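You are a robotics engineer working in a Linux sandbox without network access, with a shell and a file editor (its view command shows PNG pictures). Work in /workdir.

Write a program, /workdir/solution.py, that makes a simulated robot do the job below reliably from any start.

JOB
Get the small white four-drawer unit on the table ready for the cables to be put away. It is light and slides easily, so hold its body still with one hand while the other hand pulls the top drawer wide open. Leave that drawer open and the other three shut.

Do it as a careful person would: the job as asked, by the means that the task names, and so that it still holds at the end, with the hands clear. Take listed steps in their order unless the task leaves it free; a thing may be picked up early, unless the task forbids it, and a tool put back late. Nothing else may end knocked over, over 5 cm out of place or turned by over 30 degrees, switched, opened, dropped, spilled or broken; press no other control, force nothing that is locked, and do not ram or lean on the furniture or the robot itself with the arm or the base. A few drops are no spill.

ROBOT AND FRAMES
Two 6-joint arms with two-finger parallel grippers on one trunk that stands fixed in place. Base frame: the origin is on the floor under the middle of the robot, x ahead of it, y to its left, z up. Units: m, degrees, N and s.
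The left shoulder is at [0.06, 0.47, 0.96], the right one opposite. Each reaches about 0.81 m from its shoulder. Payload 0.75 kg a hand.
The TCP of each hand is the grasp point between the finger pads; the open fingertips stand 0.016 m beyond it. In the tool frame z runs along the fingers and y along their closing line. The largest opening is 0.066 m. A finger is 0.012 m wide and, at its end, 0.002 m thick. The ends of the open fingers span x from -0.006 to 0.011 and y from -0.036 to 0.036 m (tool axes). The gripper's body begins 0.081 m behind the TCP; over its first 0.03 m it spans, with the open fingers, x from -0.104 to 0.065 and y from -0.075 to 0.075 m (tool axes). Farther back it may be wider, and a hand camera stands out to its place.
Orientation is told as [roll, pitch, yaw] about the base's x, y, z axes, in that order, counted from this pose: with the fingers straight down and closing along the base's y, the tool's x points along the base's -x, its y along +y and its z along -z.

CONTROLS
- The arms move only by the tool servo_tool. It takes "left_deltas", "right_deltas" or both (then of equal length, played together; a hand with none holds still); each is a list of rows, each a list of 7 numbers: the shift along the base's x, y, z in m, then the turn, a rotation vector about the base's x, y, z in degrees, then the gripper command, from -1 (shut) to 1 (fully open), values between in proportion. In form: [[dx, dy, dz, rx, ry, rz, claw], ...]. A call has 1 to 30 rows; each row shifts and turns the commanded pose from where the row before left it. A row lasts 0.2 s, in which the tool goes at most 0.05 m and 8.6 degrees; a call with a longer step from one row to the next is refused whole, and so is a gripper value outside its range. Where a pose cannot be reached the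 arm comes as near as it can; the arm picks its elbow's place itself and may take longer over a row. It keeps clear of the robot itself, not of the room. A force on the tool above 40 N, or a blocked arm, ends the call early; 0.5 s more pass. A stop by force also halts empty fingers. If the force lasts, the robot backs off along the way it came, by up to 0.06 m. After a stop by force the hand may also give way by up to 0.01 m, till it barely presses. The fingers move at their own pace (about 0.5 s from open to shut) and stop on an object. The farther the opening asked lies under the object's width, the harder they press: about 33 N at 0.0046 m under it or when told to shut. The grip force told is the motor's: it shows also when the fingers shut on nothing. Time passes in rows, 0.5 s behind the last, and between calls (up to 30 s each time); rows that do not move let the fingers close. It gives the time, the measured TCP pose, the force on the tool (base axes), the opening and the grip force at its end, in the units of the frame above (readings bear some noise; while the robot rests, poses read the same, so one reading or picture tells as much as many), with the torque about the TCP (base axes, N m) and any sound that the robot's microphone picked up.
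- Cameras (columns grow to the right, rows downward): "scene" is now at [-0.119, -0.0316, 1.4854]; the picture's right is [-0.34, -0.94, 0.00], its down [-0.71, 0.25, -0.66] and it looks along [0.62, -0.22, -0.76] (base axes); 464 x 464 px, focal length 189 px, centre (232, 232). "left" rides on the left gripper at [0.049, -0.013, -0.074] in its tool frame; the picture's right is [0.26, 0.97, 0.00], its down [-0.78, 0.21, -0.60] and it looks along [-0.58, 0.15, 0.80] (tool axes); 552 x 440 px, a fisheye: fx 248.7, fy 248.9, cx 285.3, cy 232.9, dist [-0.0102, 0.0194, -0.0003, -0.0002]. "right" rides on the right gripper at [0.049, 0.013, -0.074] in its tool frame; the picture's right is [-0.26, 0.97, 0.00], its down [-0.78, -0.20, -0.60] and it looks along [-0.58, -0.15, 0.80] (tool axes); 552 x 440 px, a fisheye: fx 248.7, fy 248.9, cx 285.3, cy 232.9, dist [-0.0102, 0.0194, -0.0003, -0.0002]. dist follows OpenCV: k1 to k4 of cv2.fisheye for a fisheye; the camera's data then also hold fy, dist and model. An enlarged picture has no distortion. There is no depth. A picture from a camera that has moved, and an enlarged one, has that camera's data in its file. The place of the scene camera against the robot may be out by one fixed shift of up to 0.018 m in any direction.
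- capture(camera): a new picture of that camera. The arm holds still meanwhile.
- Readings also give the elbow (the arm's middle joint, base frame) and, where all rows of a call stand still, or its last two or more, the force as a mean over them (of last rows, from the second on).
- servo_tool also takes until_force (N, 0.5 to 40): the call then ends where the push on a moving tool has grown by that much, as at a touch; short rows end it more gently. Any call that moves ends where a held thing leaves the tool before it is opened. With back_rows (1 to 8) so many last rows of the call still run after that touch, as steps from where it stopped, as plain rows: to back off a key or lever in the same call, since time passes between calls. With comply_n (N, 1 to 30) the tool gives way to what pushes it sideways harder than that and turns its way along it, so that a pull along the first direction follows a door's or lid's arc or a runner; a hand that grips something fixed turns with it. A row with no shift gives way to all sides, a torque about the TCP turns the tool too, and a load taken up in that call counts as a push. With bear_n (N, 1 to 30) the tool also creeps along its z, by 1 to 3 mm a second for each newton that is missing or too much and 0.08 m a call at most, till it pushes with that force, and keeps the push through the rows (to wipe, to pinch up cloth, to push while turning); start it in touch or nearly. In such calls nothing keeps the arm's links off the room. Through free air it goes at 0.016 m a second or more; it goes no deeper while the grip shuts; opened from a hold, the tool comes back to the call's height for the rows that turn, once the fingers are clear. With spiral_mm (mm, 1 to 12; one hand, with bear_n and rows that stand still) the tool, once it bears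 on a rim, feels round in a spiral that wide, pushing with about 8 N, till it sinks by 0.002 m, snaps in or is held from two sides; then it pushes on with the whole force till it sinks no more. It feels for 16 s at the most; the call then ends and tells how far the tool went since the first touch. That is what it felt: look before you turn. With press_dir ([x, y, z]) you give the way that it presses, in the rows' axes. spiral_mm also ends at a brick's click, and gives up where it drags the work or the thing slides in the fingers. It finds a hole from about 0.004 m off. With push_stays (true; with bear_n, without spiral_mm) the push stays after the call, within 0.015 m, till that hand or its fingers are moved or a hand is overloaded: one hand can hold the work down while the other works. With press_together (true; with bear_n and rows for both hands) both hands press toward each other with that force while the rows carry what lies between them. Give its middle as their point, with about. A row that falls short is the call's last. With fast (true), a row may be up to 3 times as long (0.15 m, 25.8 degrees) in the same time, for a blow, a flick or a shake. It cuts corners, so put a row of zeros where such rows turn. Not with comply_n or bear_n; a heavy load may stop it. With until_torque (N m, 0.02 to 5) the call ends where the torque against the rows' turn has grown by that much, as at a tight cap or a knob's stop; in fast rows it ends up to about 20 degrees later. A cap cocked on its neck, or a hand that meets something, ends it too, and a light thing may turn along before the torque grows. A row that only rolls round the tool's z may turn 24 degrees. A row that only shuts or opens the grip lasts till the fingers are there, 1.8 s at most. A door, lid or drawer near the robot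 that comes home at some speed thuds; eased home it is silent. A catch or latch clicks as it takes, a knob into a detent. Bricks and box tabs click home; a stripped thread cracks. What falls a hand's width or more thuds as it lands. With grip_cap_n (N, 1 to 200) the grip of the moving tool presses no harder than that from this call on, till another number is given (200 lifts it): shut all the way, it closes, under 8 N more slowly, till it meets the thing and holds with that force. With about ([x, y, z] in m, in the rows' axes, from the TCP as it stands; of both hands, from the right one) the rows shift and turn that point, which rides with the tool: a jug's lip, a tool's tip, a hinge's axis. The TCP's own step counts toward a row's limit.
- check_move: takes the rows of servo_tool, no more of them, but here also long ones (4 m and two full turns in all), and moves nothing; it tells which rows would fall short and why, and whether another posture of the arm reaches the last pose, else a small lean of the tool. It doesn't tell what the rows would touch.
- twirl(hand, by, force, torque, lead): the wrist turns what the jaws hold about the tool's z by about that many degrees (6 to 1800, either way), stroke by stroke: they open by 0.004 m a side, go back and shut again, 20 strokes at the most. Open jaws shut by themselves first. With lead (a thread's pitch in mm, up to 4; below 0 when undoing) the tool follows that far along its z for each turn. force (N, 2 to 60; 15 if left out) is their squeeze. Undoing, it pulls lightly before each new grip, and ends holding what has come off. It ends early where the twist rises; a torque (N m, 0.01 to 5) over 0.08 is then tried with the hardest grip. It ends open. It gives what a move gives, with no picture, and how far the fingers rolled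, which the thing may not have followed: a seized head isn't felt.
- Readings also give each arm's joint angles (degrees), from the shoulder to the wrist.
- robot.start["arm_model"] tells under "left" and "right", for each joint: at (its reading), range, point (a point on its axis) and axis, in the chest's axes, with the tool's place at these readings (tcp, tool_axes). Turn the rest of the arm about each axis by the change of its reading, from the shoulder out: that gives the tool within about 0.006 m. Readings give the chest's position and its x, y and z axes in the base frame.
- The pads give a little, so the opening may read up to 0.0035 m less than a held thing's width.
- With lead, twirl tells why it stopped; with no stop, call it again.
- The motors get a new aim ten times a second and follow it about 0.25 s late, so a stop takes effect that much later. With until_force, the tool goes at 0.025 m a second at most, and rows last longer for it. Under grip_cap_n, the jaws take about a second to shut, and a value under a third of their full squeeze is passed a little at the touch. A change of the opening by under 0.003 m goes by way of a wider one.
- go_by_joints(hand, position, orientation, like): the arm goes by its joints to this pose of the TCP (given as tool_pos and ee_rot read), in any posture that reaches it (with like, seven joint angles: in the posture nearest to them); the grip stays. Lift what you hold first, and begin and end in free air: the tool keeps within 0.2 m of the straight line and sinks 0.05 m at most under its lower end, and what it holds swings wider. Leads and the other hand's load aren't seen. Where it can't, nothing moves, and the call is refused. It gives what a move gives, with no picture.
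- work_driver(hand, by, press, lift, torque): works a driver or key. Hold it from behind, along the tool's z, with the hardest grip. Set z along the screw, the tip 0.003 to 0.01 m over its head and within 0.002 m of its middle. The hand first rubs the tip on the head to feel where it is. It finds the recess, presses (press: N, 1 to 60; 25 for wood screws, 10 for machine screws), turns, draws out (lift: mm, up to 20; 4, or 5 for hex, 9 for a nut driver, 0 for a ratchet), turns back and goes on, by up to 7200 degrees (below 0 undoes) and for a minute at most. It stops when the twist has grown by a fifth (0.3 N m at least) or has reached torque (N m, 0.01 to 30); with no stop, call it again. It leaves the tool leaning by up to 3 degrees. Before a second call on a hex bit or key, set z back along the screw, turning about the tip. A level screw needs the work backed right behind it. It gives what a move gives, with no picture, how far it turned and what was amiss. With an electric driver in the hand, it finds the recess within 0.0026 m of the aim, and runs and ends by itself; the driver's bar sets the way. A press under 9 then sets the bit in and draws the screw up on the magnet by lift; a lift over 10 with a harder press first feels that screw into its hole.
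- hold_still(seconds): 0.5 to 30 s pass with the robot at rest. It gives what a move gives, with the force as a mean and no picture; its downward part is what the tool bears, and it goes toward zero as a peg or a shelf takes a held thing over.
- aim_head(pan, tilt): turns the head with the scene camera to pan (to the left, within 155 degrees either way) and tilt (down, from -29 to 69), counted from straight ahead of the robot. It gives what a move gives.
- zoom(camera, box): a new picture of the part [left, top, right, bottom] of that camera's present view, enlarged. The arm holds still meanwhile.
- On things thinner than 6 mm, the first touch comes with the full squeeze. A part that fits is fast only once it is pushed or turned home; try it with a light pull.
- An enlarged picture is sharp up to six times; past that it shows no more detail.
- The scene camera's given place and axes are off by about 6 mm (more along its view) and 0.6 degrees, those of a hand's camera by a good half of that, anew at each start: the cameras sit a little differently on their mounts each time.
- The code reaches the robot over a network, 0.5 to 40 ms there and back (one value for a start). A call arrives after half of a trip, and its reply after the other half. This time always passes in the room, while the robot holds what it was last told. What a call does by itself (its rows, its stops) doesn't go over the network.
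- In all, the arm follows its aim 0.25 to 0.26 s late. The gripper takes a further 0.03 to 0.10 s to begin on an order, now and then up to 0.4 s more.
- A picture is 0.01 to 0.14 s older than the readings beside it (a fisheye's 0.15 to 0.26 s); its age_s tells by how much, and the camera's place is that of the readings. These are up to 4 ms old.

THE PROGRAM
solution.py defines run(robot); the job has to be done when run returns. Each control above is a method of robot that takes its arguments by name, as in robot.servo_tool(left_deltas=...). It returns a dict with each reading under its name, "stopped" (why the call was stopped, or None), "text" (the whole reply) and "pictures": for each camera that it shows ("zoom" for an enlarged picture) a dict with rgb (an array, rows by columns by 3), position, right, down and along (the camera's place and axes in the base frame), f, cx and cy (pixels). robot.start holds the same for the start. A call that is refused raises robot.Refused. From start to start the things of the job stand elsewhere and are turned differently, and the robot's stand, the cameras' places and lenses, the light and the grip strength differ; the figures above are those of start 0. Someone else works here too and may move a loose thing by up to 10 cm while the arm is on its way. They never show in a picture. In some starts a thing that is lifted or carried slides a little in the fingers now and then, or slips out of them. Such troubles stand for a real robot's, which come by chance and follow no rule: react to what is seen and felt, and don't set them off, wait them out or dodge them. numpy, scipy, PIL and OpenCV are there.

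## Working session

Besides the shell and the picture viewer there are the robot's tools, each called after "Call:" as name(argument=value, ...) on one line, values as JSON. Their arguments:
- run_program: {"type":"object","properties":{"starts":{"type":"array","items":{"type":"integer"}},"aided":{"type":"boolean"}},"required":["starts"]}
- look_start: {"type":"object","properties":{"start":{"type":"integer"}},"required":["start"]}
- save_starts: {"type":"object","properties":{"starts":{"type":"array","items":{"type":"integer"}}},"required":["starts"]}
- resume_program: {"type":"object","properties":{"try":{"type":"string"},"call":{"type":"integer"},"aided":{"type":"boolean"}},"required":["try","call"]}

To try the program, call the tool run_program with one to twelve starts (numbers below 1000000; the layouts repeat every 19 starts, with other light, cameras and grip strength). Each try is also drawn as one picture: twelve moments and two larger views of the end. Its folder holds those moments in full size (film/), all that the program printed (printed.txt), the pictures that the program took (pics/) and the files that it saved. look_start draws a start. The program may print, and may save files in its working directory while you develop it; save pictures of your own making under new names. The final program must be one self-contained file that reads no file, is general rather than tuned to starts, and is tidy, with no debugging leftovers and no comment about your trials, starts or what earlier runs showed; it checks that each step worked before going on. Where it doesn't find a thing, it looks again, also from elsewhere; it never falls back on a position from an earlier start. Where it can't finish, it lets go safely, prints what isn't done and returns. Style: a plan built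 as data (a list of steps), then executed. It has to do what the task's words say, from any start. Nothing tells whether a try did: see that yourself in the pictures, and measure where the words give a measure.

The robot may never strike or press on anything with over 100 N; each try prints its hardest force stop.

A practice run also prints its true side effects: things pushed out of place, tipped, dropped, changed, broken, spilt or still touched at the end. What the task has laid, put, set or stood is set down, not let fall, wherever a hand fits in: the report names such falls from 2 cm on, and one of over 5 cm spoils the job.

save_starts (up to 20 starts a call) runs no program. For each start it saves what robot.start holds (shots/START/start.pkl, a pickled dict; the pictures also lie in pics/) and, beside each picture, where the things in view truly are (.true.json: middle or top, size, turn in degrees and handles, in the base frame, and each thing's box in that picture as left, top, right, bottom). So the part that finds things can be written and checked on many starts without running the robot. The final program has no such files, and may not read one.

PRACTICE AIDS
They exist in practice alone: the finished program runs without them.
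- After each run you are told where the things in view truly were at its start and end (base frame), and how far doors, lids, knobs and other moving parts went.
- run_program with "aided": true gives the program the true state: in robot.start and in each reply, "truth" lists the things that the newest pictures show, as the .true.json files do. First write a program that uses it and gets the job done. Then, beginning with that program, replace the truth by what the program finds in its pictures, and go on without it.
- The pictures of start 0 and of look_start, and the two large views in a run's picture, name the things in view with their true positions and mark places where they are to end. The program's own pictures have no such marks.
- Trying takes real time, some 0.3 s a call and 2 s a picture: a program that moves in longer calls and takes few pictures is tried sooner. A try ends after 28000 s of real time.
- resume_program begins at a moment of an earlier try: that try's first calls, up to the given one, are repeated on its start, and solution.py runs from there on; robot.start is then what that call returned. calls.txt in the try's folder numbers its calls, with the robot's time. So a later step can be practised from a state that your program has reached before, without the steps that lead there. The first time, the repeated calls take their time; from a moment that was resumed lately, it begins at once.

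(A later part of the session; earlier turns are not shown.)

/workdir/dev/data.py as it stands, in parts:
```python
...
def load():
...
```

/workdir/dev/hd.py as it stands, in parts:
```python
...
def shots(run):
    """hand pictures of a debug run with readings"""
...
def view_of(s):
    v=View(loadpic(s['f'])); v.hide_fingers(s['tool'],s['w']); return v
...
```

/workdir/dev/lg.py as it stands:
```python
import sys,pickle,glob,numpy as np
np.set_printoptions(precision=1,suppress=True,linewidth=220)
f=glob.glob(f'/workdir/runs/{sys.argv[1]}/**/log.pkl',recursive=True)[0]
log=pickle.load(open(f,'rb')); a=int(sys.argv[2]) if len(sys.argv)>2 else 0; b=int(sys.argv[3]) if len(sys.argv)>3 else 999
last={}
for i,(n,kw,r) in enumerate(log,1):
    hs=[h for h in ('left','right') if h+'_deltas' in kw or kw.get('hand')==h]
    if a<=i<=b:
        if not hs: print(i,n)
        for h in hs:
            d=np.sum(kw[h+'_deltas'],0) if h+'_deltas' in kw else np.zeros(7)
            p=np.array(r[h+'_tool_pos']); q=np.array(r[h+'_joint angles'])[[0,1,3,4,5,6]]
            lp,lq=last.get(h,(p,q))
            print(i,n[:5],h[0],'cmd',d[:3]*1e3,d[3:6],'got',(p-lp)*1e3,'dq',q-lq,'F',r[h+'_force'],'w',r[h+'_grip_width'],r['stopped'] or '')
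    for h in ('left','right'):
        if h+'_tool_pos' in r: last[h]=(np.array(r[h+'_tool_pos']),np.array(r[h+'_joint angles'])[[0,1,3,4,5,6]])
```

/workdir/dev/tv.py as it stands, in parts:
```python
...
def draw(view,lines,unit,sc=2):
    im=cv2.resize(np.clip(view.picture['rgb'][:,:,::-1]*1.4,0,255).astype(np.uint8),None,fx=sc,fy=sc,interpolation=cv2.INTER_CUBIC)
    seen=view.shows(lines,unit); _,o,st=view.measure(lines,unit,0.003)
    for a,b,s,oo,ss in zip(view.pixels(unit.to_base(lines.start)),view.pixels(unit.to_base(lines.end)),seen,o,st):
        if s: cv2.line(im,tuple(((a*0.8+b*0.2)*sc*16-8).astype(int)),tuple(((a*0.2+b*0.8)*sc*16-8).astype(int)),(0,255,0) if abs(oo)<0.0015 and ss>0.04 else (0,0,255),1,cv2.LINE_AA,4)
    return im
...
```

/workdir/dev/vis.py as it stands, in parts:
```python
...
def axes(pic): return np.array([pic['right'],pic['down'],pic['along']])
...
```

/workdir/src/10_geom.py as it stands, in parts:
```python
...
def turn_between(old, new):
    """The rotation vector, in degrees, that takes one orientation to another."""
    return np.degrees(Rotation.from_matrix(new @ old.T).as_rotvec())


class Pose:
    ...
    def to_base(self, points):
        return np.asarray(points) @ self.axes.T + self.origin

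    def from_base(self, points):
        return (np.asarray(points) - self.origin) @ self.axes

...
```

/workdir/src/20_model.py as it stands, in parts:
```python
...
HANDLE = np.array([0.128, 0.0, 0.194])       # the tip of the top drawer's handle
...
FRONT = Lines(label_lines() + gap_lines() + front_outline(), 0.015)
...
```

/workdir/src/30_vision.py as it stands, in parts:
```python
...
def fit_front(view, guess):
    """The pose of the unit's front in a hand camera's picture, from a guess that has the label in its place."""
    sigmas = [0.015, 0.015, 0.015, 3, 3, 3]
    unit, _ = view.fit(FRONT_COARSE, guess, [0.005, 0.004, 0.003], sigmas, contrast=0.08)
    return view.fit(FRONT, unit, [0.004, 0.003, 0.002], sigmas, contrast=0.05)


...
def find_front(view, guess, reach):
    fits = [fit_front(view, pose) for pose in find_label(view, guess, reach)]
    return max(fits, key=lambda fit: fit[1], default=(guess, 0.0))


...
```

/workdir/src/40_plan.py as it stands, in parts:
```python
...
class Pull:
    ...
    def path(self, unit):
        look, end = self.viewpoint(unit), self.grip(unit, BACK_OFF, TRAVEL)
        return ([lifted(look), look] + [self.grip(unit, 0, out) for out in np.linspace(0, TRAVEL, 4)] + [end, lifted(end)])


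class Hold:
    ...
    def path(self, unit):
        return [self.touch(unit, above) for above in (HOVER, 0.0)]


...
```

Call:
run_program(starts=[24,38,39,43,46,48,49,50,52,53,56])

```text
start 24: the program ran to its end; ended at 109 s after 74 calls; force stops 0; side effects: none; picture: runs/012_start24/film.png
truly, at the start (base frame, m): mini drawer unit middle [0.629, 0.032, 0.864], turned -35.0 degrees; top mini drawer middle [0.618, 0.017, 0.927], slid to 0.0 (shut 0.0, open 0.15); thin white cable usb-c plug middle [0.477, 0.658, 0.753], turned 4.0 degrees; grey cable usb-a plug middle [0.516, 0.621, 0.754], turned -88.0 degrees; thin white cable middle [0.51, 0.607, 0.752]; second mini drawer middle [0.618, 0.017, 0.874], slid to 0.0 (shut 0.0, open 0.15); ivory cable usb-c plug middle [0.581, 0.599, 0.753], turned 27.0 degrees; grey cable middle [0.489, 0.479, 0.753]; third mini drawer middle [0.618, 0.017, 0.822], slid to 0.0 (shut 0.0, open 0.15); black phone middle [0.644, -0.18, 0.754], turned 82.0 degrees; bottom mini drawer middle [0.618, 0.017, 0.769], slid to 0.0 (shut 0.0, open 0.15); ivory cable middle [0.552, 0.448, 0.752]; thin white cable usb-a plug middle [0.661, 0.625, 0.754], turned 177.0 degrees; grey cable usb-c plug middle [0.627, 0.529, 0.753], turned 131.0 degrees
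truly, at the end (base frame, m): mini drawer unit middle [0.631, 0.035, 0.864], turned -35.0 degrees; top mini drawer middle [0.535, -0.104, 0.927], slid to 0.15 (shut 0.0, open 0.15); grey cable middle [0.489, 0.479, 0.753]
truly, parts that move: top mini drawer slides from 0 (shut) to 150 (open) mm: 0 at the start, 0 to 150 on the way, 150 at the end; second mini drawer slides from 0 (shut) to 150 (open) mm: 0 at the start, 0 to 0.5 on the way, 0.5 at the end; third mini drawer slides from 0 (shut) to 150 (open) mm: 0 at the start, 0 to 0.7 on the way, 0.7 at the end; bottom mini drawer slides from 0 (shut) to 150 (open) mm: 0 at the start, 0 to 1.2 on the way, 1.2 at the end; station power switch turns from -12 (shut) to 12 (open) degrees: -12 at the start, -12 to -12 on the way, -12 at the end
s0.80 unit [0.65  0.047] -124.8 right 0 (-0.02, -0.03) 55
0.89 0.93 0.93 1.00 1.00 0.98 w221 Couldn't grip the top drawer's handle: the fingers aren't on the handle, they read 0.022 m.
0.93 0.86 0.90 w90 w90 w90 w90 out 147 s0.86 lip 0.15700000000000008 [3. 3. 0.] Done: the top drawer stands about 0.16 m open.

start 38: the program ran to its end; ended at 200 s after 114 calls; force stops 0; side effects: none; picture: runs/012_start38/film.png
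truly, at the start (base frame, m): mini drawer unit middle [0.348, -0.06, 0.864], turned 15.0 degrees; top mini drawer middle [0.352, -0.078, 0.927], slid to 0.0 (shut 0.0, open 0.15); second mini drawer middle [0.352, -0.078, 0.874], slid to 0.0 (shut 0.0, open 0.15); grey cable middle [0.489, 0.479, 0.753]; ivory cable middle [0.552, 0.447, 0.752]; beige cable usb-a plug middle [0.504, 0.338, 0.754], turned 132.0 degrees; thin white cable middle [0.51, 0.607, 0.752]; third mini drawer middle [0.352, -0.078, 0.822], slid to 0.0 (shut 0.0, open 0.15); grey cable usb-a plug middle [0.516, 0.621, 0.754], turned -89.0 degrees; thin white cable usb-c plug middle [0.477, 0.658, 0.753], turned 4.0 degrees; beige cable usb-c plug middle [0.577, 0.353, 0.753], turned -104.0 degrees; thick white cable usb-c plug middle [0.597, 0.38, 0.753], turned -42.0 degrees; ivory cable usb-c plug middle [0.581, 0.599, 0.753], turned 27.0 degrees; grey cable usb-c plug middle [0.627, 0.529, 0.753], turned 131.0 degrees; bottom mini drawer middle [0.352, -0.078, 0.769], slid to 0.0 (shut 0.0, open 0.15); ivory cable usb-a plug middle [0.639, 0.348, 0.754], turned -106.0 degrees
truly, at the end (base frame, m): mini drawer unit middle [0.348, -0.06, 0.864], turned 15.0 degrees; top mini drawer middle [0.352, -0.078, 0.927], slid to 0.0 (shut 0.0, open 0.15); grey cable middle [0.489, 0.479, 0.753]
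truly, parts that move: top mini drawer slides from 0 (shut) to 150 (open) mm: 0 at the start, 0 to 0 on the way, 0 at the end; second mini drawer slides from 0 (shut) to 150 (open) mm: 0 at the start, 0 to 0 on the way, 0 at the end; third mini drawer slides from 0 (shut) to 150 (open) mm: 0 at the start, 0 to 0 on the way, 0 at the end; bottom mini drawer slides from 0 (shut) to 150 (open) mm: 0 at the start, 0 to 0 on the way, 0 at the end
s0.97 unit [ 0.361 -0.066] -75.5 right -10 (-0.06, 0) 30
0.00 Couldn't face its top drawer: the hand sees no drawer front there.
s0.96 unit [ 0.361 -0.066] 104.5 left -10 (-0.02, 0) 15
0.00 Couldn't face its top drawer: the hand sees no drawer front there.
s0.96 unit [ 0.361 -0.066] -75.4 right -10 (-0.06, 0) 30
0.33 Couldn't face its top drawer: the hand sees no drawer front there.
s0.96 unit [ 0.361 -0.066] 104.5 left -10 (-0.02, 0) 15
0.00 Couldn't face its top drawer: the hand sees no drawer front there.
s0.96 unit [ 0.361 -0.066] -75.4 right -10 (-0.06, 0) 30
0.00 Couldn't face its top drawer: the hand sees no drawer front there.
s0.95 unit [ 0.361 -0.066] 104.6 left -10 (-0.02, 0) 15
0.00 Couldn't face its top drawer: the hand sees no drawer front there.
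s0.97 unit [ 0.361 -0.066] -75.3 right -10 (-0.06, 0) 30
0.00 Couldn't face its top drawer: the hand sees no drawer front there.
s0.97 unit [ 0.361 -0.066] 104.5 left -10 (-0.02, 0) 15
0.00 Couldn't face its top drawer: the hand sees no drawer front there.
Not done: face its top drawer; hold its body still; grip the top drawer's handle; pull the top drawer wide open; let go of the handle; take both hands away; confirm that the drawer stands open.

start 39: the program ran to its end; ended at 83 s after 51 calls; force stops 0; side effects: none; picture: runs/012_start39/film.png
truly, at the start (base frame, m): mini drawer unit middle [0.409, 0.028, 0.864], turned 3.0 degrees; top mini drawer middle [0.41, 0.009, 0.927], slid to 0.0 (shut 0.0, open 0.15); second mini drawer middle [0.41, 0.009, 0.874], slid to 0.0 (shut 0.0, open 0.15); third mini drawer middle [0.41, 0.009, 0.822], slid to 0.0 (shut 0.0, open 0.15); bottom mini drawer middle [0.41, 0.009, 0.769], slid to 0.0 (shut 0.0, open 0.15)
truly, at the end (base frame, m): mini drawer unit middle [0.409, 0.028, 0.864], turned 3.0 degrees; top mini drawer middle [0.417, -0.137, 0.927], slid to 0.1463 (shut 0.0, open 0.15)
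truly, parts that move: top mini drawer slides from 0 (shut) to 150 (open) mm: 0 at the start, 0 to 146.3 on the way, 146.3 at the end; second mini drawer slides from 0 (shut) to 150 (open) mm: 0 at the start, 0 to 0.1 on the way, 0.1 at the end; third mini drawer slides from 0 (shut) to 150 (open) mm: 0 at the start, 0 to 0.3 on the way, 0.2 at the end; bottom mini drawer slides from 0 (shut) to 150 (open) mm: 0 at the start, 0 to 0.3 on the way, 0.1 at the end
s0.90 unit [0.425 0.023] -87.3 right 0 (-0.02, 0) 30
0.80 0.84 0.92 1.00 0.98 w87 w87 w87 w88 out 152 s0.89 lip 0.14700000000000008 [-0. -0.  0.] Done: the top drawer stands about 0.15 m open.

start 43: the program ran to its end; ended at 87 s after 53 calls; force stops 0; side effects: none; picture: runs/012_start43/film.png
truly, at the start (base frame, m): mini drawer unit middle [0.629, 0.032, 0.864], turned -35.0 degrees; top mini drawer middle [0.618, 0.017, 0.927], slid to 0.0 (shut 0.0, open 0.15); second mini drawer middle [0.618, 0.017, 0.874], slid to 0.0 (shut 0.0, open 0.15); third mini drawer middle [0.618, 0.017, 0.822], slid to 0.0 (shut 0.0, open 0.15); bottom mini drawer middle [0.618, 0.017, 0.769], slid to 0.0 (shut 0.0, open 0.15); beige cable usb-a plug middle [0.503, 0.338, 0.754], turned 132.0 degrees
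truly, at the end (base frame, m): mini drawer unit middle [0.63, 0.034, 0.864], turned -35.0 degrees; top mini drawer middle [0.537, -0.101, 0.927], slid to 0.1451 (shut 0.0, open 0.15); grey cable middle [0.489, 0.479, 0.753]
truly, parts that move: top mini drawer slides from 0 (shut) to 150 (open) mm: 0 at the start, 0 to 146.2 on the way, 145.1 at the end; second mini drawer slides from 0 (shut) to 150 (open) mm: 0 at the start, 0 to 0.1 on the way, 0.1 at the end; third mini drawer slides from 0 (shut) to 150 (open) mm: 0 at the start, 0 to 0.1 on the way, 0.1 at the end; bottom mini drawer slides from 0 (shut) to 150 (open) mm: 0 at the start, 0 to 0.1 on the way, 0 at the end
s0.86 unit [0.63  0.046] -124.5 right 0 (-0.02, -0.03) 55
0.93 1.00 1.00 0.93 0.98 w90 w90 w90 w90 out 142 s0.87 lip 0.15600000000000008 [2. 1. 0.] Done: the top drawer stands about 0.16 m open.

start 46: the program ran to its end; ended at 84 s after 54 calls; force stops 0; side effects: none; picture: runs/012_start46/film.png
truly, at the start (base frame, m): mini drawer unit middle [0.435, 0.033, 0.864], turned 172.0 degrees; top mini drawer middle [0.438, 0.052, 0.927], slid to 0.0 (shut 0.0, open 0.15); second mini drawer middle [0.438, 0.052, 0.874], slid to 0.0 (shut 0.0, open 0.15); third mini drawer middle [0.438, 0.052, 0.822], slid to 0.0 (shut 0.0, open 0.15); bottom mini drawer middle [0.438, 0.052, 0.769], slid to 0.0 (shut 0.0, open 0.15)
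truly, at the end (base frame, m): mini drawer unit middle [0.435, 0.034, 0.864], turned 172.0 degrees; top mini drawer middle [0.458, 0.196, 0.927], slid to 0.1444 (shut 0.0, open 0.15)
truly, parts that move: top mini drawer slides from 0 (shut) to 150 (open) mm: 0 at the start, 0 to 144.4 on the way, 144.4 at the end; second mini drawer slides from 0 (shut) to 150 (open) mm: 0 at the start, 0 to 0.2 on the way, 0.2 at the end; third mini drawer slides from 0 (shut) to 150 (open) mm: 0 at the start, 0 to 0.3 on the way, 0 at the end; bottom mini drawer slides from 0 (shut) to 150 (open) mm: 0 at the start, 0 to 0.3 on the way, 0 at the end
s0.86 unit [0.432 0.048] 82.6 left 0 (-0.04, 0) 40
0.86 0.80 0.80 0.94 0.94 w88 w88 w88 w88 out 141 s0.87 lip 0.14000000000000007 [0. 2. 0.] Done: the top drawer stands about 0.14 m open.

start 48: the program ran to its end; ended at 82 s after 51 calls; force stops 0; side effects: none; picture: runs/012_start48/film.png
truly, at the start (base frame, m): mini drawer unit middle [0.343, -0.08, 0.864], turned 168.0 degrees; top mini drawer middle [0.347, -0.062, 0.927], slid to 0.0 (shut 0.0, open 0.15); second mini drawer middle [0.347, -0.062, 0.874], slid to 0.0 (shut 0.0, open 0.15); third mini drawer middle [0.347, -0.062, 0.822], slid to 0.0 (shut 0.0, open 0.15); bottom mini drawer middle [0.347, -0.062, 0.769], slid to 0.0 (shut 0.0, open 0.15); beige cable usb-a plug middle [0.503, 0.288, 0.754], turned 132.0 degrees; beige cable middle [0.594, 0.216, 0.753]; beige cable usb-c plug middle [0.577, 0.303, 0.753], turned -104.0 degrees; thick white cable usb-a plug middle [0.619, 0.219, 0.754], turned -88.0 degrees
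truly, at the end (base frame, m): mini drawer unit middle [0.343, -0.079, 0.864], turned 168.0 degrees; top mini drawer middle [0.378, 0.082, 0.927], slid to 0.1464 (shut 0.0, open 0.15); grey cable middle [0.489, 0.429, 0.753]
truly, parts that move: top mini drawer slides from 0 (shut) to 150 (open) mm: 0 at the start, 0 to 146.4 on the way, 146.4 at the end; second mini drawer slides from 0 (shut) to 150 (open) mm: 0 at the start, 0 to 0.1 on the way, 0.1 at the end; third mini drawer slides from 0 (shut) to 150 (open) mm: 0 at the start, 0 to 0.1 on the way, 0.1 at the end; bottom mini drawer slides from 0 (shut) to 150 (open) mm: 0 at the start, 0 to 0.3 on the way, 0.2 at the end
s0.90 unit [ 0.358 -0.067] 78.1 left 0 (-0.02, 0) 15
0.94 0.94 0.96 0.96 0.98 w87 w87 w87 w87 out 141 s0.90 lip 0.14800000000000008 [-0.  1.  0.] Done: the top drawer stands about 0.15 m open.

start 49: the program ran to its end; ended at 91 s after 55 calls; force stops 0; side effects: none; picture: runs/012_start49/film.png
truly, at the start (base frame, m): mini drawer unit middle [0.464, 0.004, 0.864], turned -111.0 degrees; top mini drawer middle [0.446, 0.01, 0.927], slid to 0.0 (shut 0.0, open 0.15); second mini drawer middle [0.446, 0.01, 0.874], slid to 0.0 (shut 0.0, open 0.15); third mini drawer middle [0.446, 0.01, 0.822], slid to 0.0 (shut 0.0, open 0.15); bottom mini drawer middle [0.446, 0.01, 0.769], slid to 0.0 (shut 0.0, open 0.15); beige cable usb-a plug middle [0.504, 0.338, 0.754], turned 132.0 degrees
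truly, at the end (base frame, m): mini drawer unit middle [0.466, 0.003, 0.864], turned -112.0 degrees; top mini drawer middle [0.311, 0.066, 0.927], slid to 0.1478 (shut 0.0, open 0.15); grey cable middle [0.489, 0.479, 0.753]
truly, parts that move: top mini drawer slides from 0 (shut) to 150 (open) mm: 0 at the start, 0 to 147.8 on the way, 147.8 at the end; second mini drawer slides from 0 (shut) to 150 (open) mm: 0 at the start, 0 to 0.1 on the way, 0.1 at the end; third mini drawer slides from 0 (shut) to 150 (open) mm: 0 at the start, 0 to 0.2 on the way, 0 at the end; bottom mini drawer slides from 0 (shut) to 150 (open) mm: 0 at the start, 0 to 0.8 on the way, 0.8 at the end
s0.78 unit [ 0.472 -0.002] 158.4 left -5 (-0.02, 0.03) 40
0.98 1.00 1.00 0.96 0.96 w90 w90 w90 w89 out 140 s0.73 lip 0.14800000000000008 [ 5. -2.  0.] Done: the top drawer stands about 0.15 m open.

start 50: the program ran to its end; ended at 83 s after 55 calls; force stops 0; side effects: none; picture: runs/012_start50/film.png
truly, at the start (base frame, m): mini drawer unit middle [0.335, 0.005, 0.864], turned 166.0 degrees; top mini drawer middle [0.34, 0.023, 0.927], slid to 0.0 (shut 0.0, open 0.15); second mini drawer middle [0.34, 0.023, 0.874], slid to 0.0 (shut 0.0, open 0.15); third mini drawer middle [0.34, 0.023, 0.822], slid to 0.0 (shut 0.0, open 0.15); bottom mini drawer middle [0.34, 0.023, 0.769], slid to 0.0 (shut 0.0, open 0.15); beige cable usb-a plug middle [0.503, 0.388, 0.754], turned 132.0 degrees
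truly, at the end (base frame, m): mini drawer unit middle [0.334, 0.006, 0.864], turned 167.0 degrees; top mini drawer middle [0.372, 0.164, 0.927], slid to 0.1438 (shut 0.0, open 0.15); grey cable middle [0.489, 0.529, 0.753]; beige cable usb-a plug middle [0.503, 0.388, 0.754], turned 132.0 degrees
truly, parts that move: top mini drawer slides from 0 (shut) to 150 (open) mm: 0 at the start, 0 to 143.8 on the way, 143.8 at the end; second mini drawer slides from 0 (shut) to 150 (open) mm: 0 at the start, 0 to 0.2 on the way, 0.2 at the end; third mini drawer slides from 0 (shut) to 150 (open) mm: 0 at the start, 0 to 0.5 on the way, 0 at the end; bottom mini drawer slides from 0 (shut) to 150 (open) mm: 0 at the start, 0 to 0.7 on the way, 0 at the end
s0.88 unit [0.334 0.008] 76.8 left 0 (-0.02, 0) 30
0.98 0.98 0.96 0.96 0.98 1.00 w92 w92 w92 w92 out 142 s0.85 lip 0.14000000000000007 [-1.  1.  0.] Done: the top drawer stands about 0.14 m open.

start 52: the program ran to its end; ended at 83 s after 53 calls; force stops 0; side effects: none; picture: runs/012_start52/film.png
truly, at the start (base frame, m): mini drawer unit middle [0.541, 0.004, 0.864], turned 176.0 degrees; top mini drawer middle [0.543, 0.023, 0.927], slid to 0.0 (shut 0.0, open 0.15); second mini drawer middle [0.543, 0.023, 0.874], slid to 0.0 (shut 0.0, open 0.15); third mini drawer middle [0.543, 0.023, 0.822], slid to 0.0 (shut 0.0, open 0.15); bottom mini drawer middle [0.543, 0.023, 0.769], slid to 0.0 (shut 0.0, open 0.15); beige cable usb-a plug middle [0.503, 0.338, 0.754], turned 132.0 degrees
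truly, at the end (base frame, m): mini drawer unit middle [0.541, 0.006, 0.864], turned 176.0 degrees; top mini drawer middle [0.551, 0.167, 0.927], slid to 0.1432 (shut 0.0, open 0.15); grey cable middle [0.489, 0.479, 0.753]; beige cable usb-a plug middle [0.503, 0.338, 0.754], turned 132.0 degrees
truly, parts that move: top mini drawer slides from 0 (shut) to 150 (open) mm: 0 at the start, 0 to 143.2 on the way, 143.2 at the end; second mini drawer slides from 0 (shut) to 150 (open) mm: 0 at the start, 0 to 0 on the way, 0 at the end; third mini drawer slides from 0 (shut) to 150 (open) mm: 0 at the start, 0 to 0.2 on the way, 0 at the end; bottom mini drawer slides from 0 (shut) to 150 (open) mm: 0 at the start, 0 to 0.2 on the way, 0 at the end
s0.81 unit [0.526 0.003] 86.6 left 0 (-0.04, 0.03) 40
0.96 0.94 0.94 0.98 1.00 w90 w90 w90 w90 out 145 s0.72 lip 0.13800000000000007 [0. 2. 0.] Done: the top drawer stands about 0.14 m open.

start 53: the program ran to its end; ended at 92 s after 55 calls; force stops 0; side effects: none; picture: runs/012_start53/film.png
truly, at the start (base frame, m): mini drawer unit middle [0.569, -0.001, 0.864], turned -113.0 degrees; top mini drawer middle [0.552, 0.006, 0.927], slid to 0.0 (shut 0.0, open 0.15); second mini drawer middle [0.552, 0.006, 0.874], slid to 0.0 (shut 0.0, open 0.15); beige cable usb-a plug middle [0.503, 0.288, 0.754], turned 132.0 degrees; third mini drawer middle [0.552, 0.006, 0.822], slid to 0.0 (shut 0.0, open 0.15); beige cable middle [0.594, 0.216, 0.753]; beige cable usb-c plug middle [0.577, 0.303, 0.753], turned -104.0 degrees; grey cable middle [0.489, 0.429, 0.753]; thick white cable usb-a plug middle [0.619, 0.219, 0.754], turned -88.0 degrees; bottom mini drawer middle [0.552, 0.006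, 0.769], slid to 0.0 (shut 0.0, open 0.15); ivory cable middle [0.552, 0.398, 0.752]; ivory cable usb-a plug middle [0.639, 0.298, 0.754], turned -106.0 degrees; thick white cable middle [0.654, 0.234, 0.754]
truly, at the end (base frame, m): mini drawer unit middle [0.569, -0.001, 0.864], turned -114.0 degrees; top mini drawer middle [0.419, 0.064, 0.927], slid to 0.1453 (shut 0.0, open 0.15); grey cable middle [0.489, 0.429, 0.753]
truly, parts that move: top mini drawer slides from 0 (shut) to 150 (open) mm: 0 at the start, 0 to 145.3 on the way, 145.3 at the end; second mini drawer slides from 0 (shut) to 150 (open) mm: 0 at the start, 0 to 0 on the way, 0 at the end; third mini drawer slides from 0 (shut) to 150 (open) mm: 0 at the start, 0 to 0 on the way, 0 at the end; bottom mini drawer slides from 0 (shut) to 150 (open) mm: 0 at the start, 0 to 0 on the way, 0 at the end
s0.84 unit [0.579 0.004] 156.9 left 0 (0.06, 0.03) 48
0.92 0.96 0.94 1.00 0.94 w87 w87 w87 w87 out 142 s0.79 lip 0.14500000000000007 [ 0. -0.  0.] Done: the top drawer stands about 0.15 m open.

start 56: the program ran to its end; ended at 90 s after 56 calls; force stops 0; side effects: none; picture: runs/012_start56/film.png
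truly, at the start (base frame, m): mini drawer unit middle [0.529, 0.028, 0.864], turned -93.0 degrees; top mini drawer middle [0.51, 0.029, 0.927], slid to 0.0 (shut 0.0, open 0.15); second mini drawer middle [0.51, 0.029, 0.874], slid to 0.0 (shut 0.0, open 0.15); third mini drawer middle [0.51, 0.029, 0.822], slid to 0.0 (shut 0.0, open 0.15); beige cable usb-a plug middle [0.503, 0.338, 0.754], turned 132.0 degrees; bottom mini drawer middle [0.51, 0.029, 0.769], slid to 0.0 (shut 0.0, open 0.15); beige cable middle [0.594, 0.266, 0.753]; beige cable usb-c plug middle [0.577, 0.353, 0.753], turned -104.0 degrees; thick white cable usb-a plug middle [0.619, 0.269, 0.754], turned -88.0 degrees; grey cable middle [0.489, 0.479, 0.753]; thick white cable middle [0.654, 0.284, 0.754]; ivory cable middle [0.552, 0.448, 0.752]; ivory cable usb-a plug middle [0.639, 0.348, 0.754], turned -106.0 degrees; black phone middle [0.644, -0.18, 0.754], turned 82.0 degrees
truly, at the end (base frame, m): mini drawer unit middle [0.528, 0.028, 0.864], turned -92.0 degrees; top mini drawer middle [0.363, 0.035, 0.927], slid to 0.1465 (shut 0.0, open 0.15); grey cable middle [0.489, 0.479, 0.753]
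truly, parts that move: top mini drawer slides from 0 (shut) to 150 (open) mm: 0 at the start, 0 to 146.6 on the way, 146.5 at the end; second mini drawer slides from 0 (shut) to 150 (open) mm: 0 at the start, 0 to 0 on the way, 0 at the end; third mini drawer slides from 0 (shut) to 150 (open) mm: 0 at the start, 0 to 0.4 on the way, 0.4 at the end; bottom mini drawer slides from 0 (shut) to 150 (open) mm: 0 at the start, 0 to 1.3 on the way, 1.3 at the end
s0.97 unit [0.534 0.034] 177.8 right 40 (0.03, -0.03) 40
0.96 0.94 0.91 0.90 1.00 0.96 w92 w91 w91 w91 out 138 s0.86 lip 0.14400000000000007 [-1.  0.  0.] Done: the top drawer stands about 0.14 m open.
```

```bash
cd /workdir && python3 - <<'E'
import sys; sys.path.insert(0,'dev')
from hd import *
S=shots('012_start38'); ims=[]
for s in S[:6]:
    v=view_of(s); u=s['unit']; ims.append(draw(v,FRONT,u,1.2))
cv2.imwrite('dev/m.png',np.vstack([np.hstack(ims[0::2]),np.hstack(ims[1::2])]))
E
python3 dev/lg.py 012_start24 8 45
```

```text
8 servo r cmd [0. 0. 0.] [0. 0. 0.] got [-0.4 -0.3  2.3] dq [ 0.  -0.2 -0.3  0.1  0.   0. ] F [4.0, 0.5, -0.5] w 0.0657 
9 go_by r cmd [0. 0. 0.] [0. 0. 0.] got [194.6 281.3  17.5] dq [ 18.6  21.1  13.2 116.1 -68.7 142. ] F [2.0, -1.0, 5.0] w 0.0657 
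10 servo r cmd [  -4.4   -0.7 -210.3] [ 0.8 -0.4 -0.2] got [  -5.1   -1.1 -210.7] dq [  0.5  24.8  14.1  27.3  26.2 -38.6] F [1.8, 0.1, 6.4] w 0.0657 
11 hold_still
12 capture
13 servo l cmd [ 326.5 -377.6  -72.2] [-17.6 -53.3 -31.7] got [ 323.4 -374.5  -79.9] dq [ 30.1  56.6 -43.9  -0.3 -67.3  -3.3] F [-22.3, 15.5, -5.7] w 0.0 
14 hold_still
15 capture
16 servo l cmd [  3.4  -1.9 -45.1] [-0.1 -0.7 -0.6] got [  4.2  -4.5 -36.1] dq [ 0.   1.1  5.8  0.5 -8.2 -0.8] F [3.9, -3.7, 7.2] w 0.0 
17 servo l cmd [0. 0. 0.] [0. 0. 0.] got [  2.6  -2.4 -26.7] dq [ 0.   0.5  6.1  0.3 -9.9 -0.2] F [16.9, -12.8, 18.0] w 0.0 
18 hold_still
19 capture
20 servo r cmd [41.6 34.5  2.2] [-0.3  1.7 -3.2] got [39.4 33.4  1.6] dq [  3.6   4.1 -10.6   5.   -8.6   1.9] F [-11.1, -6.6, 4.8] w 0.0657 
21 servo r cmd [ 3.  -0.8  3.8] [ 0.3 -0.8  0.2] got [2.7 0.2 1.4] dq [-0.1  0.2 -0.6  0.   0.   0. ] F [-11.8, -4.8, 6.2] w 0.0657 
22 hold_still
23 capture
24 servo r cmd [15.  32.7 -1.7] [-0.7  0.9  1.3] got [16.4 31.1 -1.5] dq [ 2.2  3.5 -7.8 -1.1 -4.8  2.3] F [-12.7, -6.8, 4.0] w 0.0657 
25 servo r cmd [-0.2 -5.3 16.4] [ 1.2 -0.9 -0.5] got [ 1.1 -1.2  1.5] dq [-0.2  0.  -0.1  0.   0.2  0.8] F [9.8, 7.8, -5.6] w 0.0657 
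26 hold_still
27 capture
28 servo r cmd [-4.   6.3  1.4] [-0.5 -0.1 -1.3] got [-4.3  5.9 -2.9] dq [ 1.6 -0.2  0.6  3.5 -0.9 -2.6] F [13.1, 6.7, -9.7] w 0.0657 
29 servo r cmd [ 5.2 -0.9 11.2] [ 0.7 -1.1 -0.1] got [ 2.5 -1.3  6. ] dq [-0.3 -0.5 -0.3 -0.4 -0.3  0.5] F [-1.2, -2.4, -9.0] w 0.0657 
30 hold_still
31 capture
32 servo r cmd [0. 0. 0.] [0. 0. 0.] got [0.3 0.3 1. ] dq [ 0.   0.  -0.1  0.   0.  -0.2] F [-0.2, -0.2, -7.3] w 0.0269 
33 servo r cmd [ 10.9  23.3 -24.5] [-1.   2.4  1. ] got [10.2 22.  -2.4] dq [ 1.4  3.  -5.8 -0.5 -2.8  1.6] F [-12.8, -7.9, 5.0] w 0.0269 
34 servo r cmd [0. 0. 0.] [0. 0. 0.] got [1.2 0.9 1.8] dq [ 0.1  0.1 -0.3  0.2  0.   0.1] F [-11.9, -8.5, 4.0] w 0.0221 
35 servo r cmd [0. 0. 0.] [0. 0. 0.] got [-0.1  0.5 -0.8] dq [ 0.   0.1  0.   0.  -0.1  0. ] F [-7.2, -6.7, 5.0] w 0.0272 
36 servo r cmd [-21.7 -25.4  16.9] [ 0.6 -1.5  0.1] got [-20.2 -22.6  -4. ] dq [-1.3 -3.4  7.6 -0.7  4.  -0.9] F [13.5, 8.5, -8.6] w 0.0272 
37 servo r cmd [0. 0. 0.] [0. 0. 0.] got [-0.6 -1.   0.8] dq [-0.1 -0.2  0.2 -0.1  0.1  0. ] F [12.2, 9.1, -8.1] w 0.066 
38 servo r cmd [-15.7 -26.9   1.4] [-0.4 -0.2 -0.4] got [-15.5 -25.2   4.7] dq [-1.9 -4.1  6.7 -0.7  2.5 -1. ] F [11.7, 8.2, -8.5] w 0.066 
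39 servo r cmd [  1.2  -2.7 -17.7] [-0.3  1.4 -0.4] got [ 0.1 -3.3  0.3] dq [-0.3  0.1  0.4  0.3  0.8 -0.4] F [4.6, 2.7, 4.5] w 0.066 
40 hold_still
41 capture
42 servo r cmd [28.7 34.3 -1.1] [-1.   0.6  1.1] got [27.3 30.1 -2.7] dq [  1.6   4.8 -10.1  -1.5  -5.7   3. ] F [-12.3, -7.2, 4.7] w 0.066 
43 hold_still
44 capture
45 servo r cmd [-9.1 -1.  -5.7] [ 1.5 -1.3 -2.8] got [-5.8  0.8 -1.7] dq [ 1.6  0.2  2.1  6.9  2.4 -5.2] F [3.3, 1.9, 4.6] w 0.066 
```

View /workdir/dev/m.png

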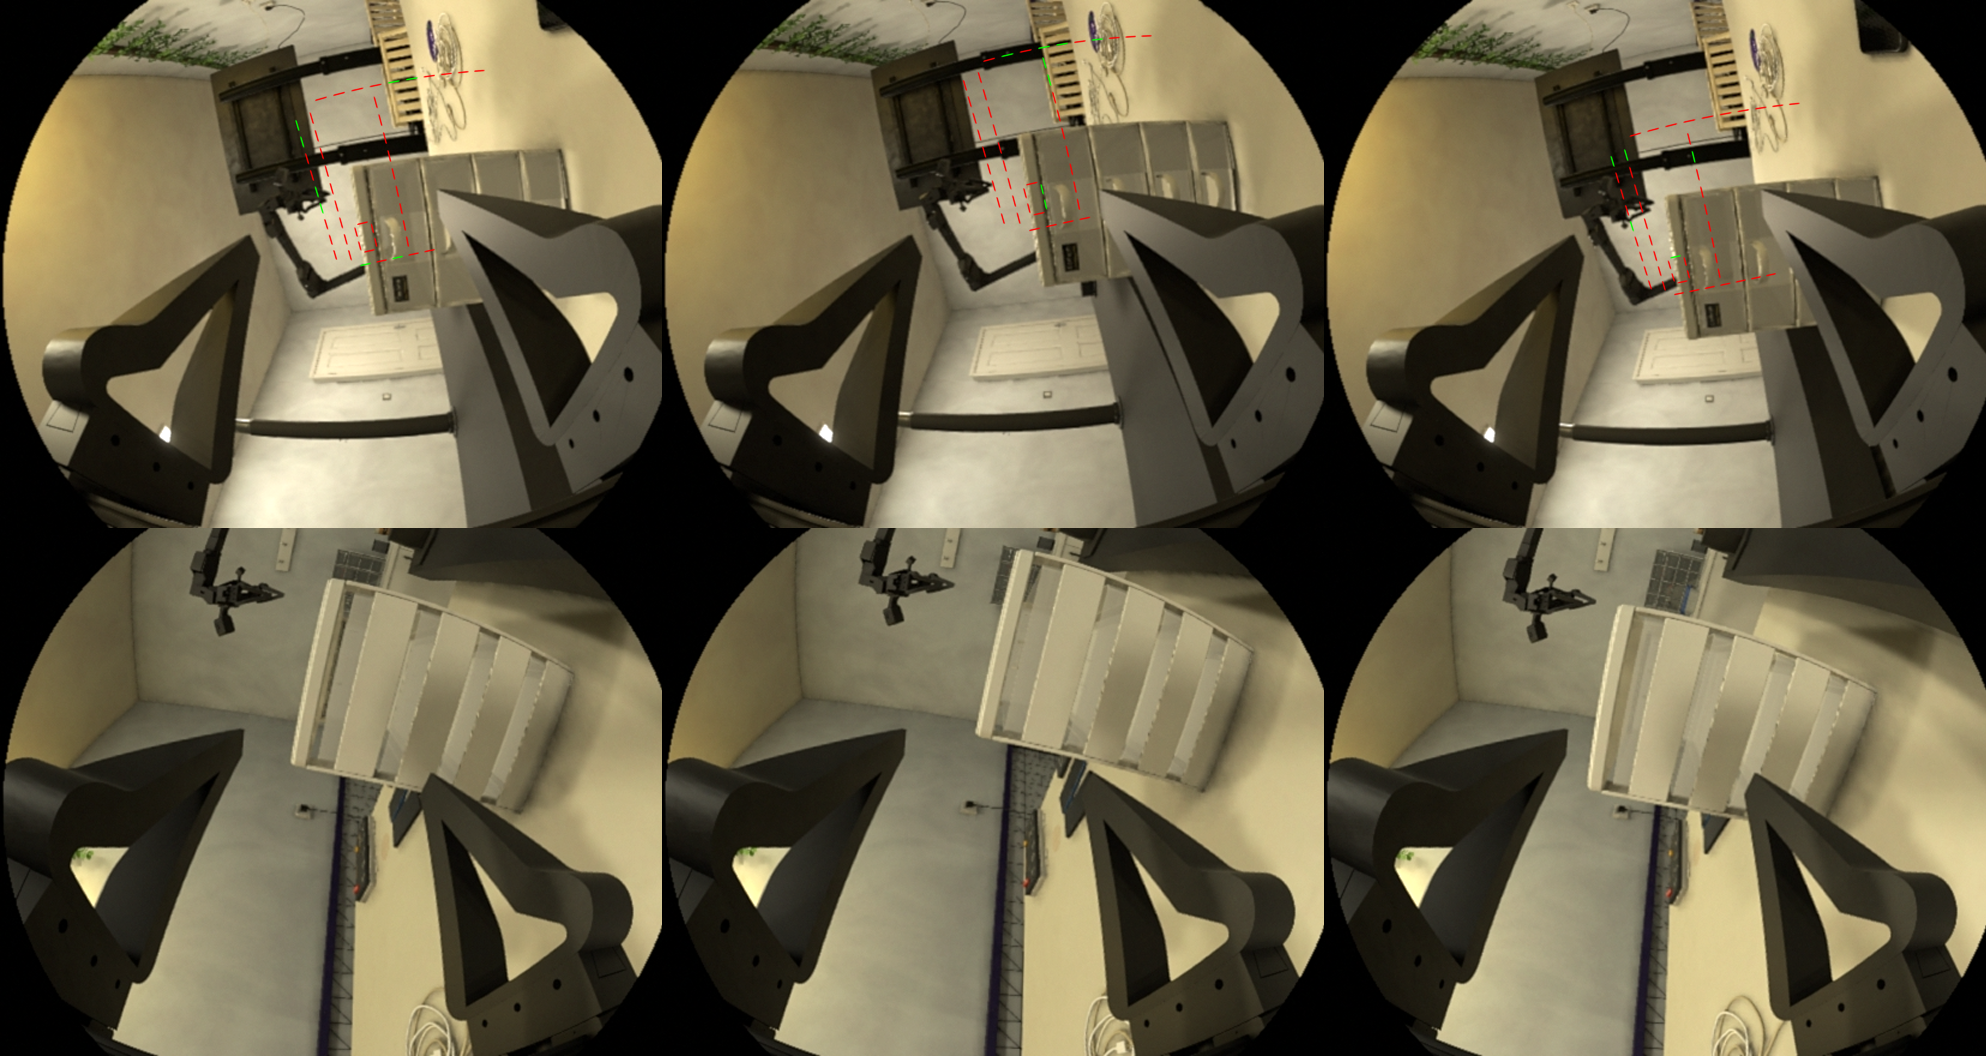

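```bash
cd /workdir && python3 dev/lg.py 012_start38 1 14; python3 - <<'E'
import sys; sys.path.insert(0,'dev')
from hd import *
S=shots('012_start38')
log=pickle.load(open('runs/012_start38/log.pkl','rb'))
for s in S[0:8:2]:
    v=view_of(s); u=s['unit']
    f,q=find_front(v,u,0.09)
    for _ in range(3): f,q=fit_front(v,f)
    r=log[s['call']-2][2]
    print(r['right_joint angles'],r['right_tool_pos'],r['right_ee_rot'],v.picture.get('age_s'))
    # camera true pose = u * f^-1 * cam
    R=u.axes@f.axes.T; tcp=u.to_base(f.from_base(s['tool'].origin))
    print('%.2f'%q,'handle off',(f.to_base(HANDLE)-u.to_base(HANDLE))@u.axes*1e3,'rot err (base)',turn_between(np.eye(3),R),'tool axes',turn_between(np.eye(3),R)@s['tool'].axes,'tcp err',(tcp-s['tool'].origin)*1e3)
E
```

```text
1 servo l cmd [-96.4 -20.3  37.6] [-0.  -0.5  0.1] got [0. 0. 0.] dq [0. 0. 0. 0. 0. 0.] F [12.1, -0.2, 6.8] w 0.0661 
2 servo r cmd [   0.2 -100.5   35.3] [ 0.4 -0.3 -0.2] got [  2.9 -97.6  28.1] dq [-21.5  -3.2  -2.7   0.3   6.4 -21.3] F [1.8, 1.2, -8.1] w 0.0661 
3 aim_head
4 capture
5 zoom
6 capture
7 zoom
8 servo r cmd [0. 0. 0.] [0. 0. 0.] got [-0.4 -0.2  2.2] dq [-0.1 -0.2 -0.3  0.1  0.2  0. ] F [4.0, 1.3, -2.0] w 0.0661 
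9 go_by r cmd [0. 0. 0.] [0. 0. 0.] got [116.5 125.7  22.3] dq [-12.8  26.4   5.5  85.3  -2.9 156.4] F [2.1, -0.6, 4.5] w 0.0661 
10 servo r cmd [  -2.4   -0.9 -212.8] [-0.  -0.6 -0.1] got [  -1.    -2.4 -210.4] dq [ -0.5  23.3  13.1  -5.7  -4.5 -36.2] F [-4.3, 0.3, 5.1] w 0.0661 
11 hold_still
12 capture
13 servo r cmd [  1.7 -31.6   1.3] [0.4 0.4 0.1] got [ -0.3 -29.4  -1.5] dq [-4.3  0.9 -1.4 -3.6  2.7  0.1] F [-11.1, 4.8, 5.5] w 0.0661 
14 servo r cmd [ -4.2   1.  228.4] [-0.3 -2.  -0.1] got [  2.8  -0.6 216. ] dq [  0.  -23.6 -13.    8.8   6.   37.2] F [-0.2, 0.9, -7.9] w 0.0661 
[-8.3, 30.2, 0.0, 114.3, 79.7, 97.4, 125.0] [0.4175, -0.325, 0.9458] [-90.1, -0.2, -175.5] 0.232
0.35 handle off [-24.  73. -67.] rot err (base) [-0. -1.  2.] tool axes [-1. -2. -1.] tcp err [-58. -43.  68.]
[-10.2, 24.6, 0.0, 121.0, 77.7, 98.1, 123.6] [0.3873, -0.3324, 0.9599] [-89.8, -0.1, -175.4] 0.217
0.80 handle off [-25. -64. -24.] rot err (base) [ -0.  -4. -10.] tool axes [-0. 10. -4.] tcp err [ 35. -18.  29.]
[-6.7, 35.5, 0.0, 107.9, 81.3, 96.8, 125.9] [0.4435, -0.3179, 0.9295] [-90.3, 0.2, -175.6] 0.219
0.78 handle off [-18. -60. -24.] rot err (base) [  1.  -4. -11.] tool axes [ 1. 11. -4.] tcp err [ 34. -23.  30.]
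[-8.1, 29.8, 0.0, 114.5, 80.0, 97.4, 124.6] [0.4172, -0.3234, 0.9481] [-90.2, 0.4, -175.6] 0.245
0.39 handle off [-25.  75. -65.] rot err (base) [ 0. -1.  1.] tool axes [ 0. -1. -1.] tcp err [-64. -45.  63.]
```

```bash
cd /workdir && cat > dev/t14.py <<'E'
import sys; sys.path.insert(0,'dev')
from hd import *
np.set_printoptions(precision=0,suppress=True,linewidth=200,sign=' ')
out=[]
for f in sorted(glob.glob('runs/01[012]*/log.pkl')):
    run=f.split('/')[1]; S=shots(run); u=S[0]['unit']; f_=u; log=pickle.load(open(f,'rb'))
    if run=='012_start38': S=[S[2]]
    for k,s in enumerate(S[:5]):
        if s['w']<0.06: break
        v=view_of(s); f_,q=find_front(v,f_,0.021 if k else 0.09 if '38' in run else .051)
        for _ in range(3): f_,q=fit_front(v,f_)
        out.append((run,k,s,f_.origin,f_.axes,q))
        if k not in (0,4): continue
        R=u.axes@f_.axes.T; t=s['tool']; w=t.to_base([0,0,-.2]); r=log[s['call']-2][2]
        print('%-12s'%run,k,s['hand'][0],'%.2f'%q,'q567',np.array(r[s['hand']+'_joint angles'][4:]),'rot',turn_between(np.eye(3),R)@t.axes,'tcp',(u.to_base(f_.from_base(t.origin))-t.origin)*1e3,'wrist',(u.to_base(f_.from_base(w))-w)*1e3)
E
python3 dev/t14.py
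```

```text
010_start1   0 r 0.88 q567 [ 90.  90. -56.] rot [-0.  0. -1.] tcp [  3.  -2. -10.] wrist [  3.  -2. -11.]
010_start1   4 r 0.96 q567 [106.  78. -53.] rot [-1.  1. -1.] tcp [ 1. -1. -7.] wrist [  5.  -1. -10.]
010_start13  0 r 0.86 q567 [ 94.  89. -76.] rot [ 1. -0.  1.] tcp [ 4.  1. -2.] wrist [ 4.  1.  1.]
010_start13  4 r 0.92 q567 [113.  81. -71.] rot [-0. -1.  1.] tcp [-1. -2. -2.] wrist [-5. -2. -2.]
010_start16  0 l 0.87 q567 [ 74. -84.  68.] rot [-5. -1. -1.] tcp [12. -7. 13.] wrist [ 11. -10.  31.]
010_start16  4 l 0.94 q567 [ 46. -78.  77.] rot [ 1.  0.  2.] tcp [-1. -7. -0.] wrist [ 0. -6. -2.]
010_start3   0 l 1.00 q567 [ 67. -80.  67.] rot [-3. -2.  1.] tcp [ 2. -8. 14.] wrist [ -1. -15.  24.]
010_start3   4 l 0.94 q567 [ 42. -71.  73.] rot [-5. -1. -0.] tcp [-2. -4.  8.] wrist [-3. -6. 26.]
010_start4   0 r 0.85 q567 [-81. -78. -36.] rot [-1.  1.  0.] tcp [ 9. -2. 12.] wrist [ 6. -2. 15.]
010_start4   4 r 0.87 q567 [-70. -74. -51.] rot [-2.  2. -0.] tcp [ 7. -2.  5.] wrist [ 1. -1. 11.]
010_start7   0 l 0.90 q567 [-85. -86. -50.] rot [ 6.  4. -0.] tcp [ 2. -0. 12.] wrist [-12.  -4.  33.]
010_start7   4 l 0.91 q567 [-74. -78. -55.] rot [ 4.  2. -2.] tcp [ 8.  0. -4.] wrist [ 2. -1. 11.]
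011_start21  0 l 0.92 q567 [ 65. -80.  69.] rot [-4. -4. -0.] tcp [  2.   3.  10.] wrist [ -2. -10.  25.]
011_start21  4 l 0.90 q567 [ 52. -77.  70.] rot [-5. -0. -1.] tcp [-3.  9.  5.] wrist [-4.  7. 23.]
011_start22  0 l 0.96 q567 [ 59. -76.  68.] rot [-3. -1.  1.] tcp [  4. -10.  13.] wrist [  2. -15.  22.]
011_start22  4 l 0.94 q567 [ 40. -73.  76.] rot [ 2. -1.  1.] tcp [ -7. -10.   5.] wrist [ -9. -13.  -1.]
011_start23  0 r 0.92 q567 [-84. -80. -33.] rot [ 3.  3.  4.] tcp [ 11. -13.  -6.] wrist [  0. -11. -16.]
011_start23  4 r 0.89 q567 [-74. -73. -48.] rot [-1.  3.  1.] tcp [10. -6.  1.] wrist [-3. -4.  5.]
011_start24  0 r 0.93 q567 [ 150.   65.  104.] rot [ 3. -3. -1.] tcp [-14.   9.  -9.] wrist [ -5.   3. -18.]
011_start25  0 r 0.98 q567 [-84. -81. -32.] rot [ 6.  2.  3.] tcp [13. -8.  1.] wrist [  6.  -7. -20.]
011_start25  4 r 0.89 q567 [-76. -70. -42.] rot [ 0.  1. -1.] tcp [ 9. -1. 13.] wrist [ 5. -1. 12.]
011_start26  0 l 0.92 q567 [-84. -84. -47.] rot [ 4.  4. -2.] tcp [ 1.  0.  7.] wrist [-14.  -3.  21.]
011_start26  4 l 0.89 q567 [-72. -82. -57.] rot [ 6.  1. -2.] tcp [ 7. -2.  1.] wrist [ 2. -2. 22.]
011_start28  0 r 0.96 q567 [-70. -63. -39.] rot [-1. -3. -1.] tcp [ -9.  12. -13.] wrist [  0.   7. -10.]
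011_start28  4 r 0.83 q567 [-50. -52. -52.] rot [-2. -4. -3.] tcp [-14.  16.  -7.] wrist [-3.  9.  1.]
011_start32  0 r 0.85 q567 [ 93.  89. -77.] rot [-0. -0.  1.] tcp [ 4. -5. -5.] wrist [ 2. -4. -6.]
011_start32  4 r 0.90 q567 [114.  79. -70.] rot [ 0. -1.  1.] tcp [-1. -8. -2.] wrist [-6. -7. -2.]
011_start35  0 l 0.92 q567 [ 68. -80.  68.] rot [-3. -1. -1.] tcp [11. -3.  5.] wrist [ 8. -7. 16.]
011_start35  4 l 0.85 q567 [ 38. -80.  80.] rot [-1.  0. -0.] tcp [ 3. -3. -2.] wrist [ 3. -2.  3.]
011_start36  0 l 0.87 q567 [139.  71. -74.] rot [-3. -3.  2.] tcp [ -4.  -2. -11.] wrist [-13.  -4.   1.]
011_start36  4 l 1.00 q567 [144.  61. -67.] rot [-2. -2.  2.] tcp [ -6.   3. -12.] wrist [-11.   2.  -3.]
012_start24  0 r 0.93 q567 [ 144.   64.  108.] rot [ 6. -4. -1.] tcp [-10.   9. -18.] wrist [  2.   2. -39.]
012_start24  4 r 0.98 q567 [ 148.   50.  113.] rot [ 1. -4. -2.] tcp [-13.   8.  -5.] wrist [ -3.   0. -11.]
012_start38  0 r 0.80 q567 [  78.   98.  124.] rot [-0. 10. -4.] tcp [ 35. -18.  29.] wrist [ -1. -18.  28.]
012_start39  0 r 0.80 q567 [ 92.  89. -53.] rot [ 1.  0. -2.] tcp [ 4.  4. -1.] wrist [ 5.  4.  3.]
012_start39  4 r 0.98 q567 [106.  80. -54.] rot [-1.  2. -1.] tcp [ 2.  3. -2.] wrist [ 8.  3. -4.]
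012_start43  0 r 0.95 q567 [ 145.   65.  107.] rot [ 0. -5. -1.] tcp [-8. 10. -2.] wrist [ 5.  2. -3.]
012_start43  4 r 0.98 q567 [ 152.   50.  110.] rot [ 2. -4. -1.] tcp [-10.  15.  -4.] wrist [-0.  7. -9.]
012_start46  0 l 0.80 q567 [ 81.  99. -48.] rot [ 1. -2. -2.] tcp [-3. -0. -3.] wrist [-11.   1.  -8.]
012_start46  4 l 0.96 q567 [ 92.  89. -50.] rot [-4. -1. -2.] tcp [ 2. -6.  2.] wrist [-1. -6. 14.]
012_start48  0 l 0.96 q567 [ 90.  90. -51.] rot [-5. -3. -2.] tcp [ -3. -11.   3.] wrist [-14.  -9.  19.]
012_start48  4 l 0.98 q567 [101.  84. -53.] rot [-6. -1. -3.] tcp [  1. -12.  -2.] wrist [ -2. -11.  18.]
012_start49  0 l 0.96 q567 [ 67. -80.  68.] rot [-1.  2.  3.] tcp [ -8. -11.  17.] wrist [-5. -6. 20.]
012_start49  4 l 0.96 q567 [ 52. -75.  74.] rot [-2.  3.  3.] tcp [-13. -11.  12.] wrist [-8. -1. 20.]
012_start50  0 l 0.98 q567 [ 80.  97. -55.] rot [-2. -4. -3.] tcp [ 7.  2.  8.] wrist [-5.  4. 16.]
012_start50  4 l 0.94 q567 [ 91.  91. -58.] rot [-5. -2. -4.] tcp [ 9.  0.  5.] wrist [  3.   2.  21.]
012_start52  0 l 0.90 q567 [ 88.  92. -38.] rot [-3. -4. -3.] tcp [-4.  1.  5.] wrist [-20.   1.  16.]
012_start52  4 l 1.00 q567 [ 93.  84. -34.] rot [ 1. -1. -3.] tcp [ 2.  3. -2.] wrist [-2.  3. -6.]
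012_start53  0 l 0.94 q567 [ 51. -74.  71.] rot [-4. -2. -1.] tcp [-1. -3. 10.] wrist [ -4. -11.  25.]
012_start53  4 l 0.96 q567 [ 39. -69.  70.] rot [-4. -2. -1.] tcp [-3.  3.  3.] wrist [-6. -2. 15.]
012_start56  0 r 0.96 q567 [ 49. -66.  64.] rot [ 1.  2. -3.] tcp [  4.   8. -10.] wrist [ 9.  1. -7.]
012_start56  4 r 1.00 q567 [ 32. -62.  74.] rot [ 3.  1. -1.] tcp [-0.  9. -7.] wrist [ 2.  6.  3.]
```

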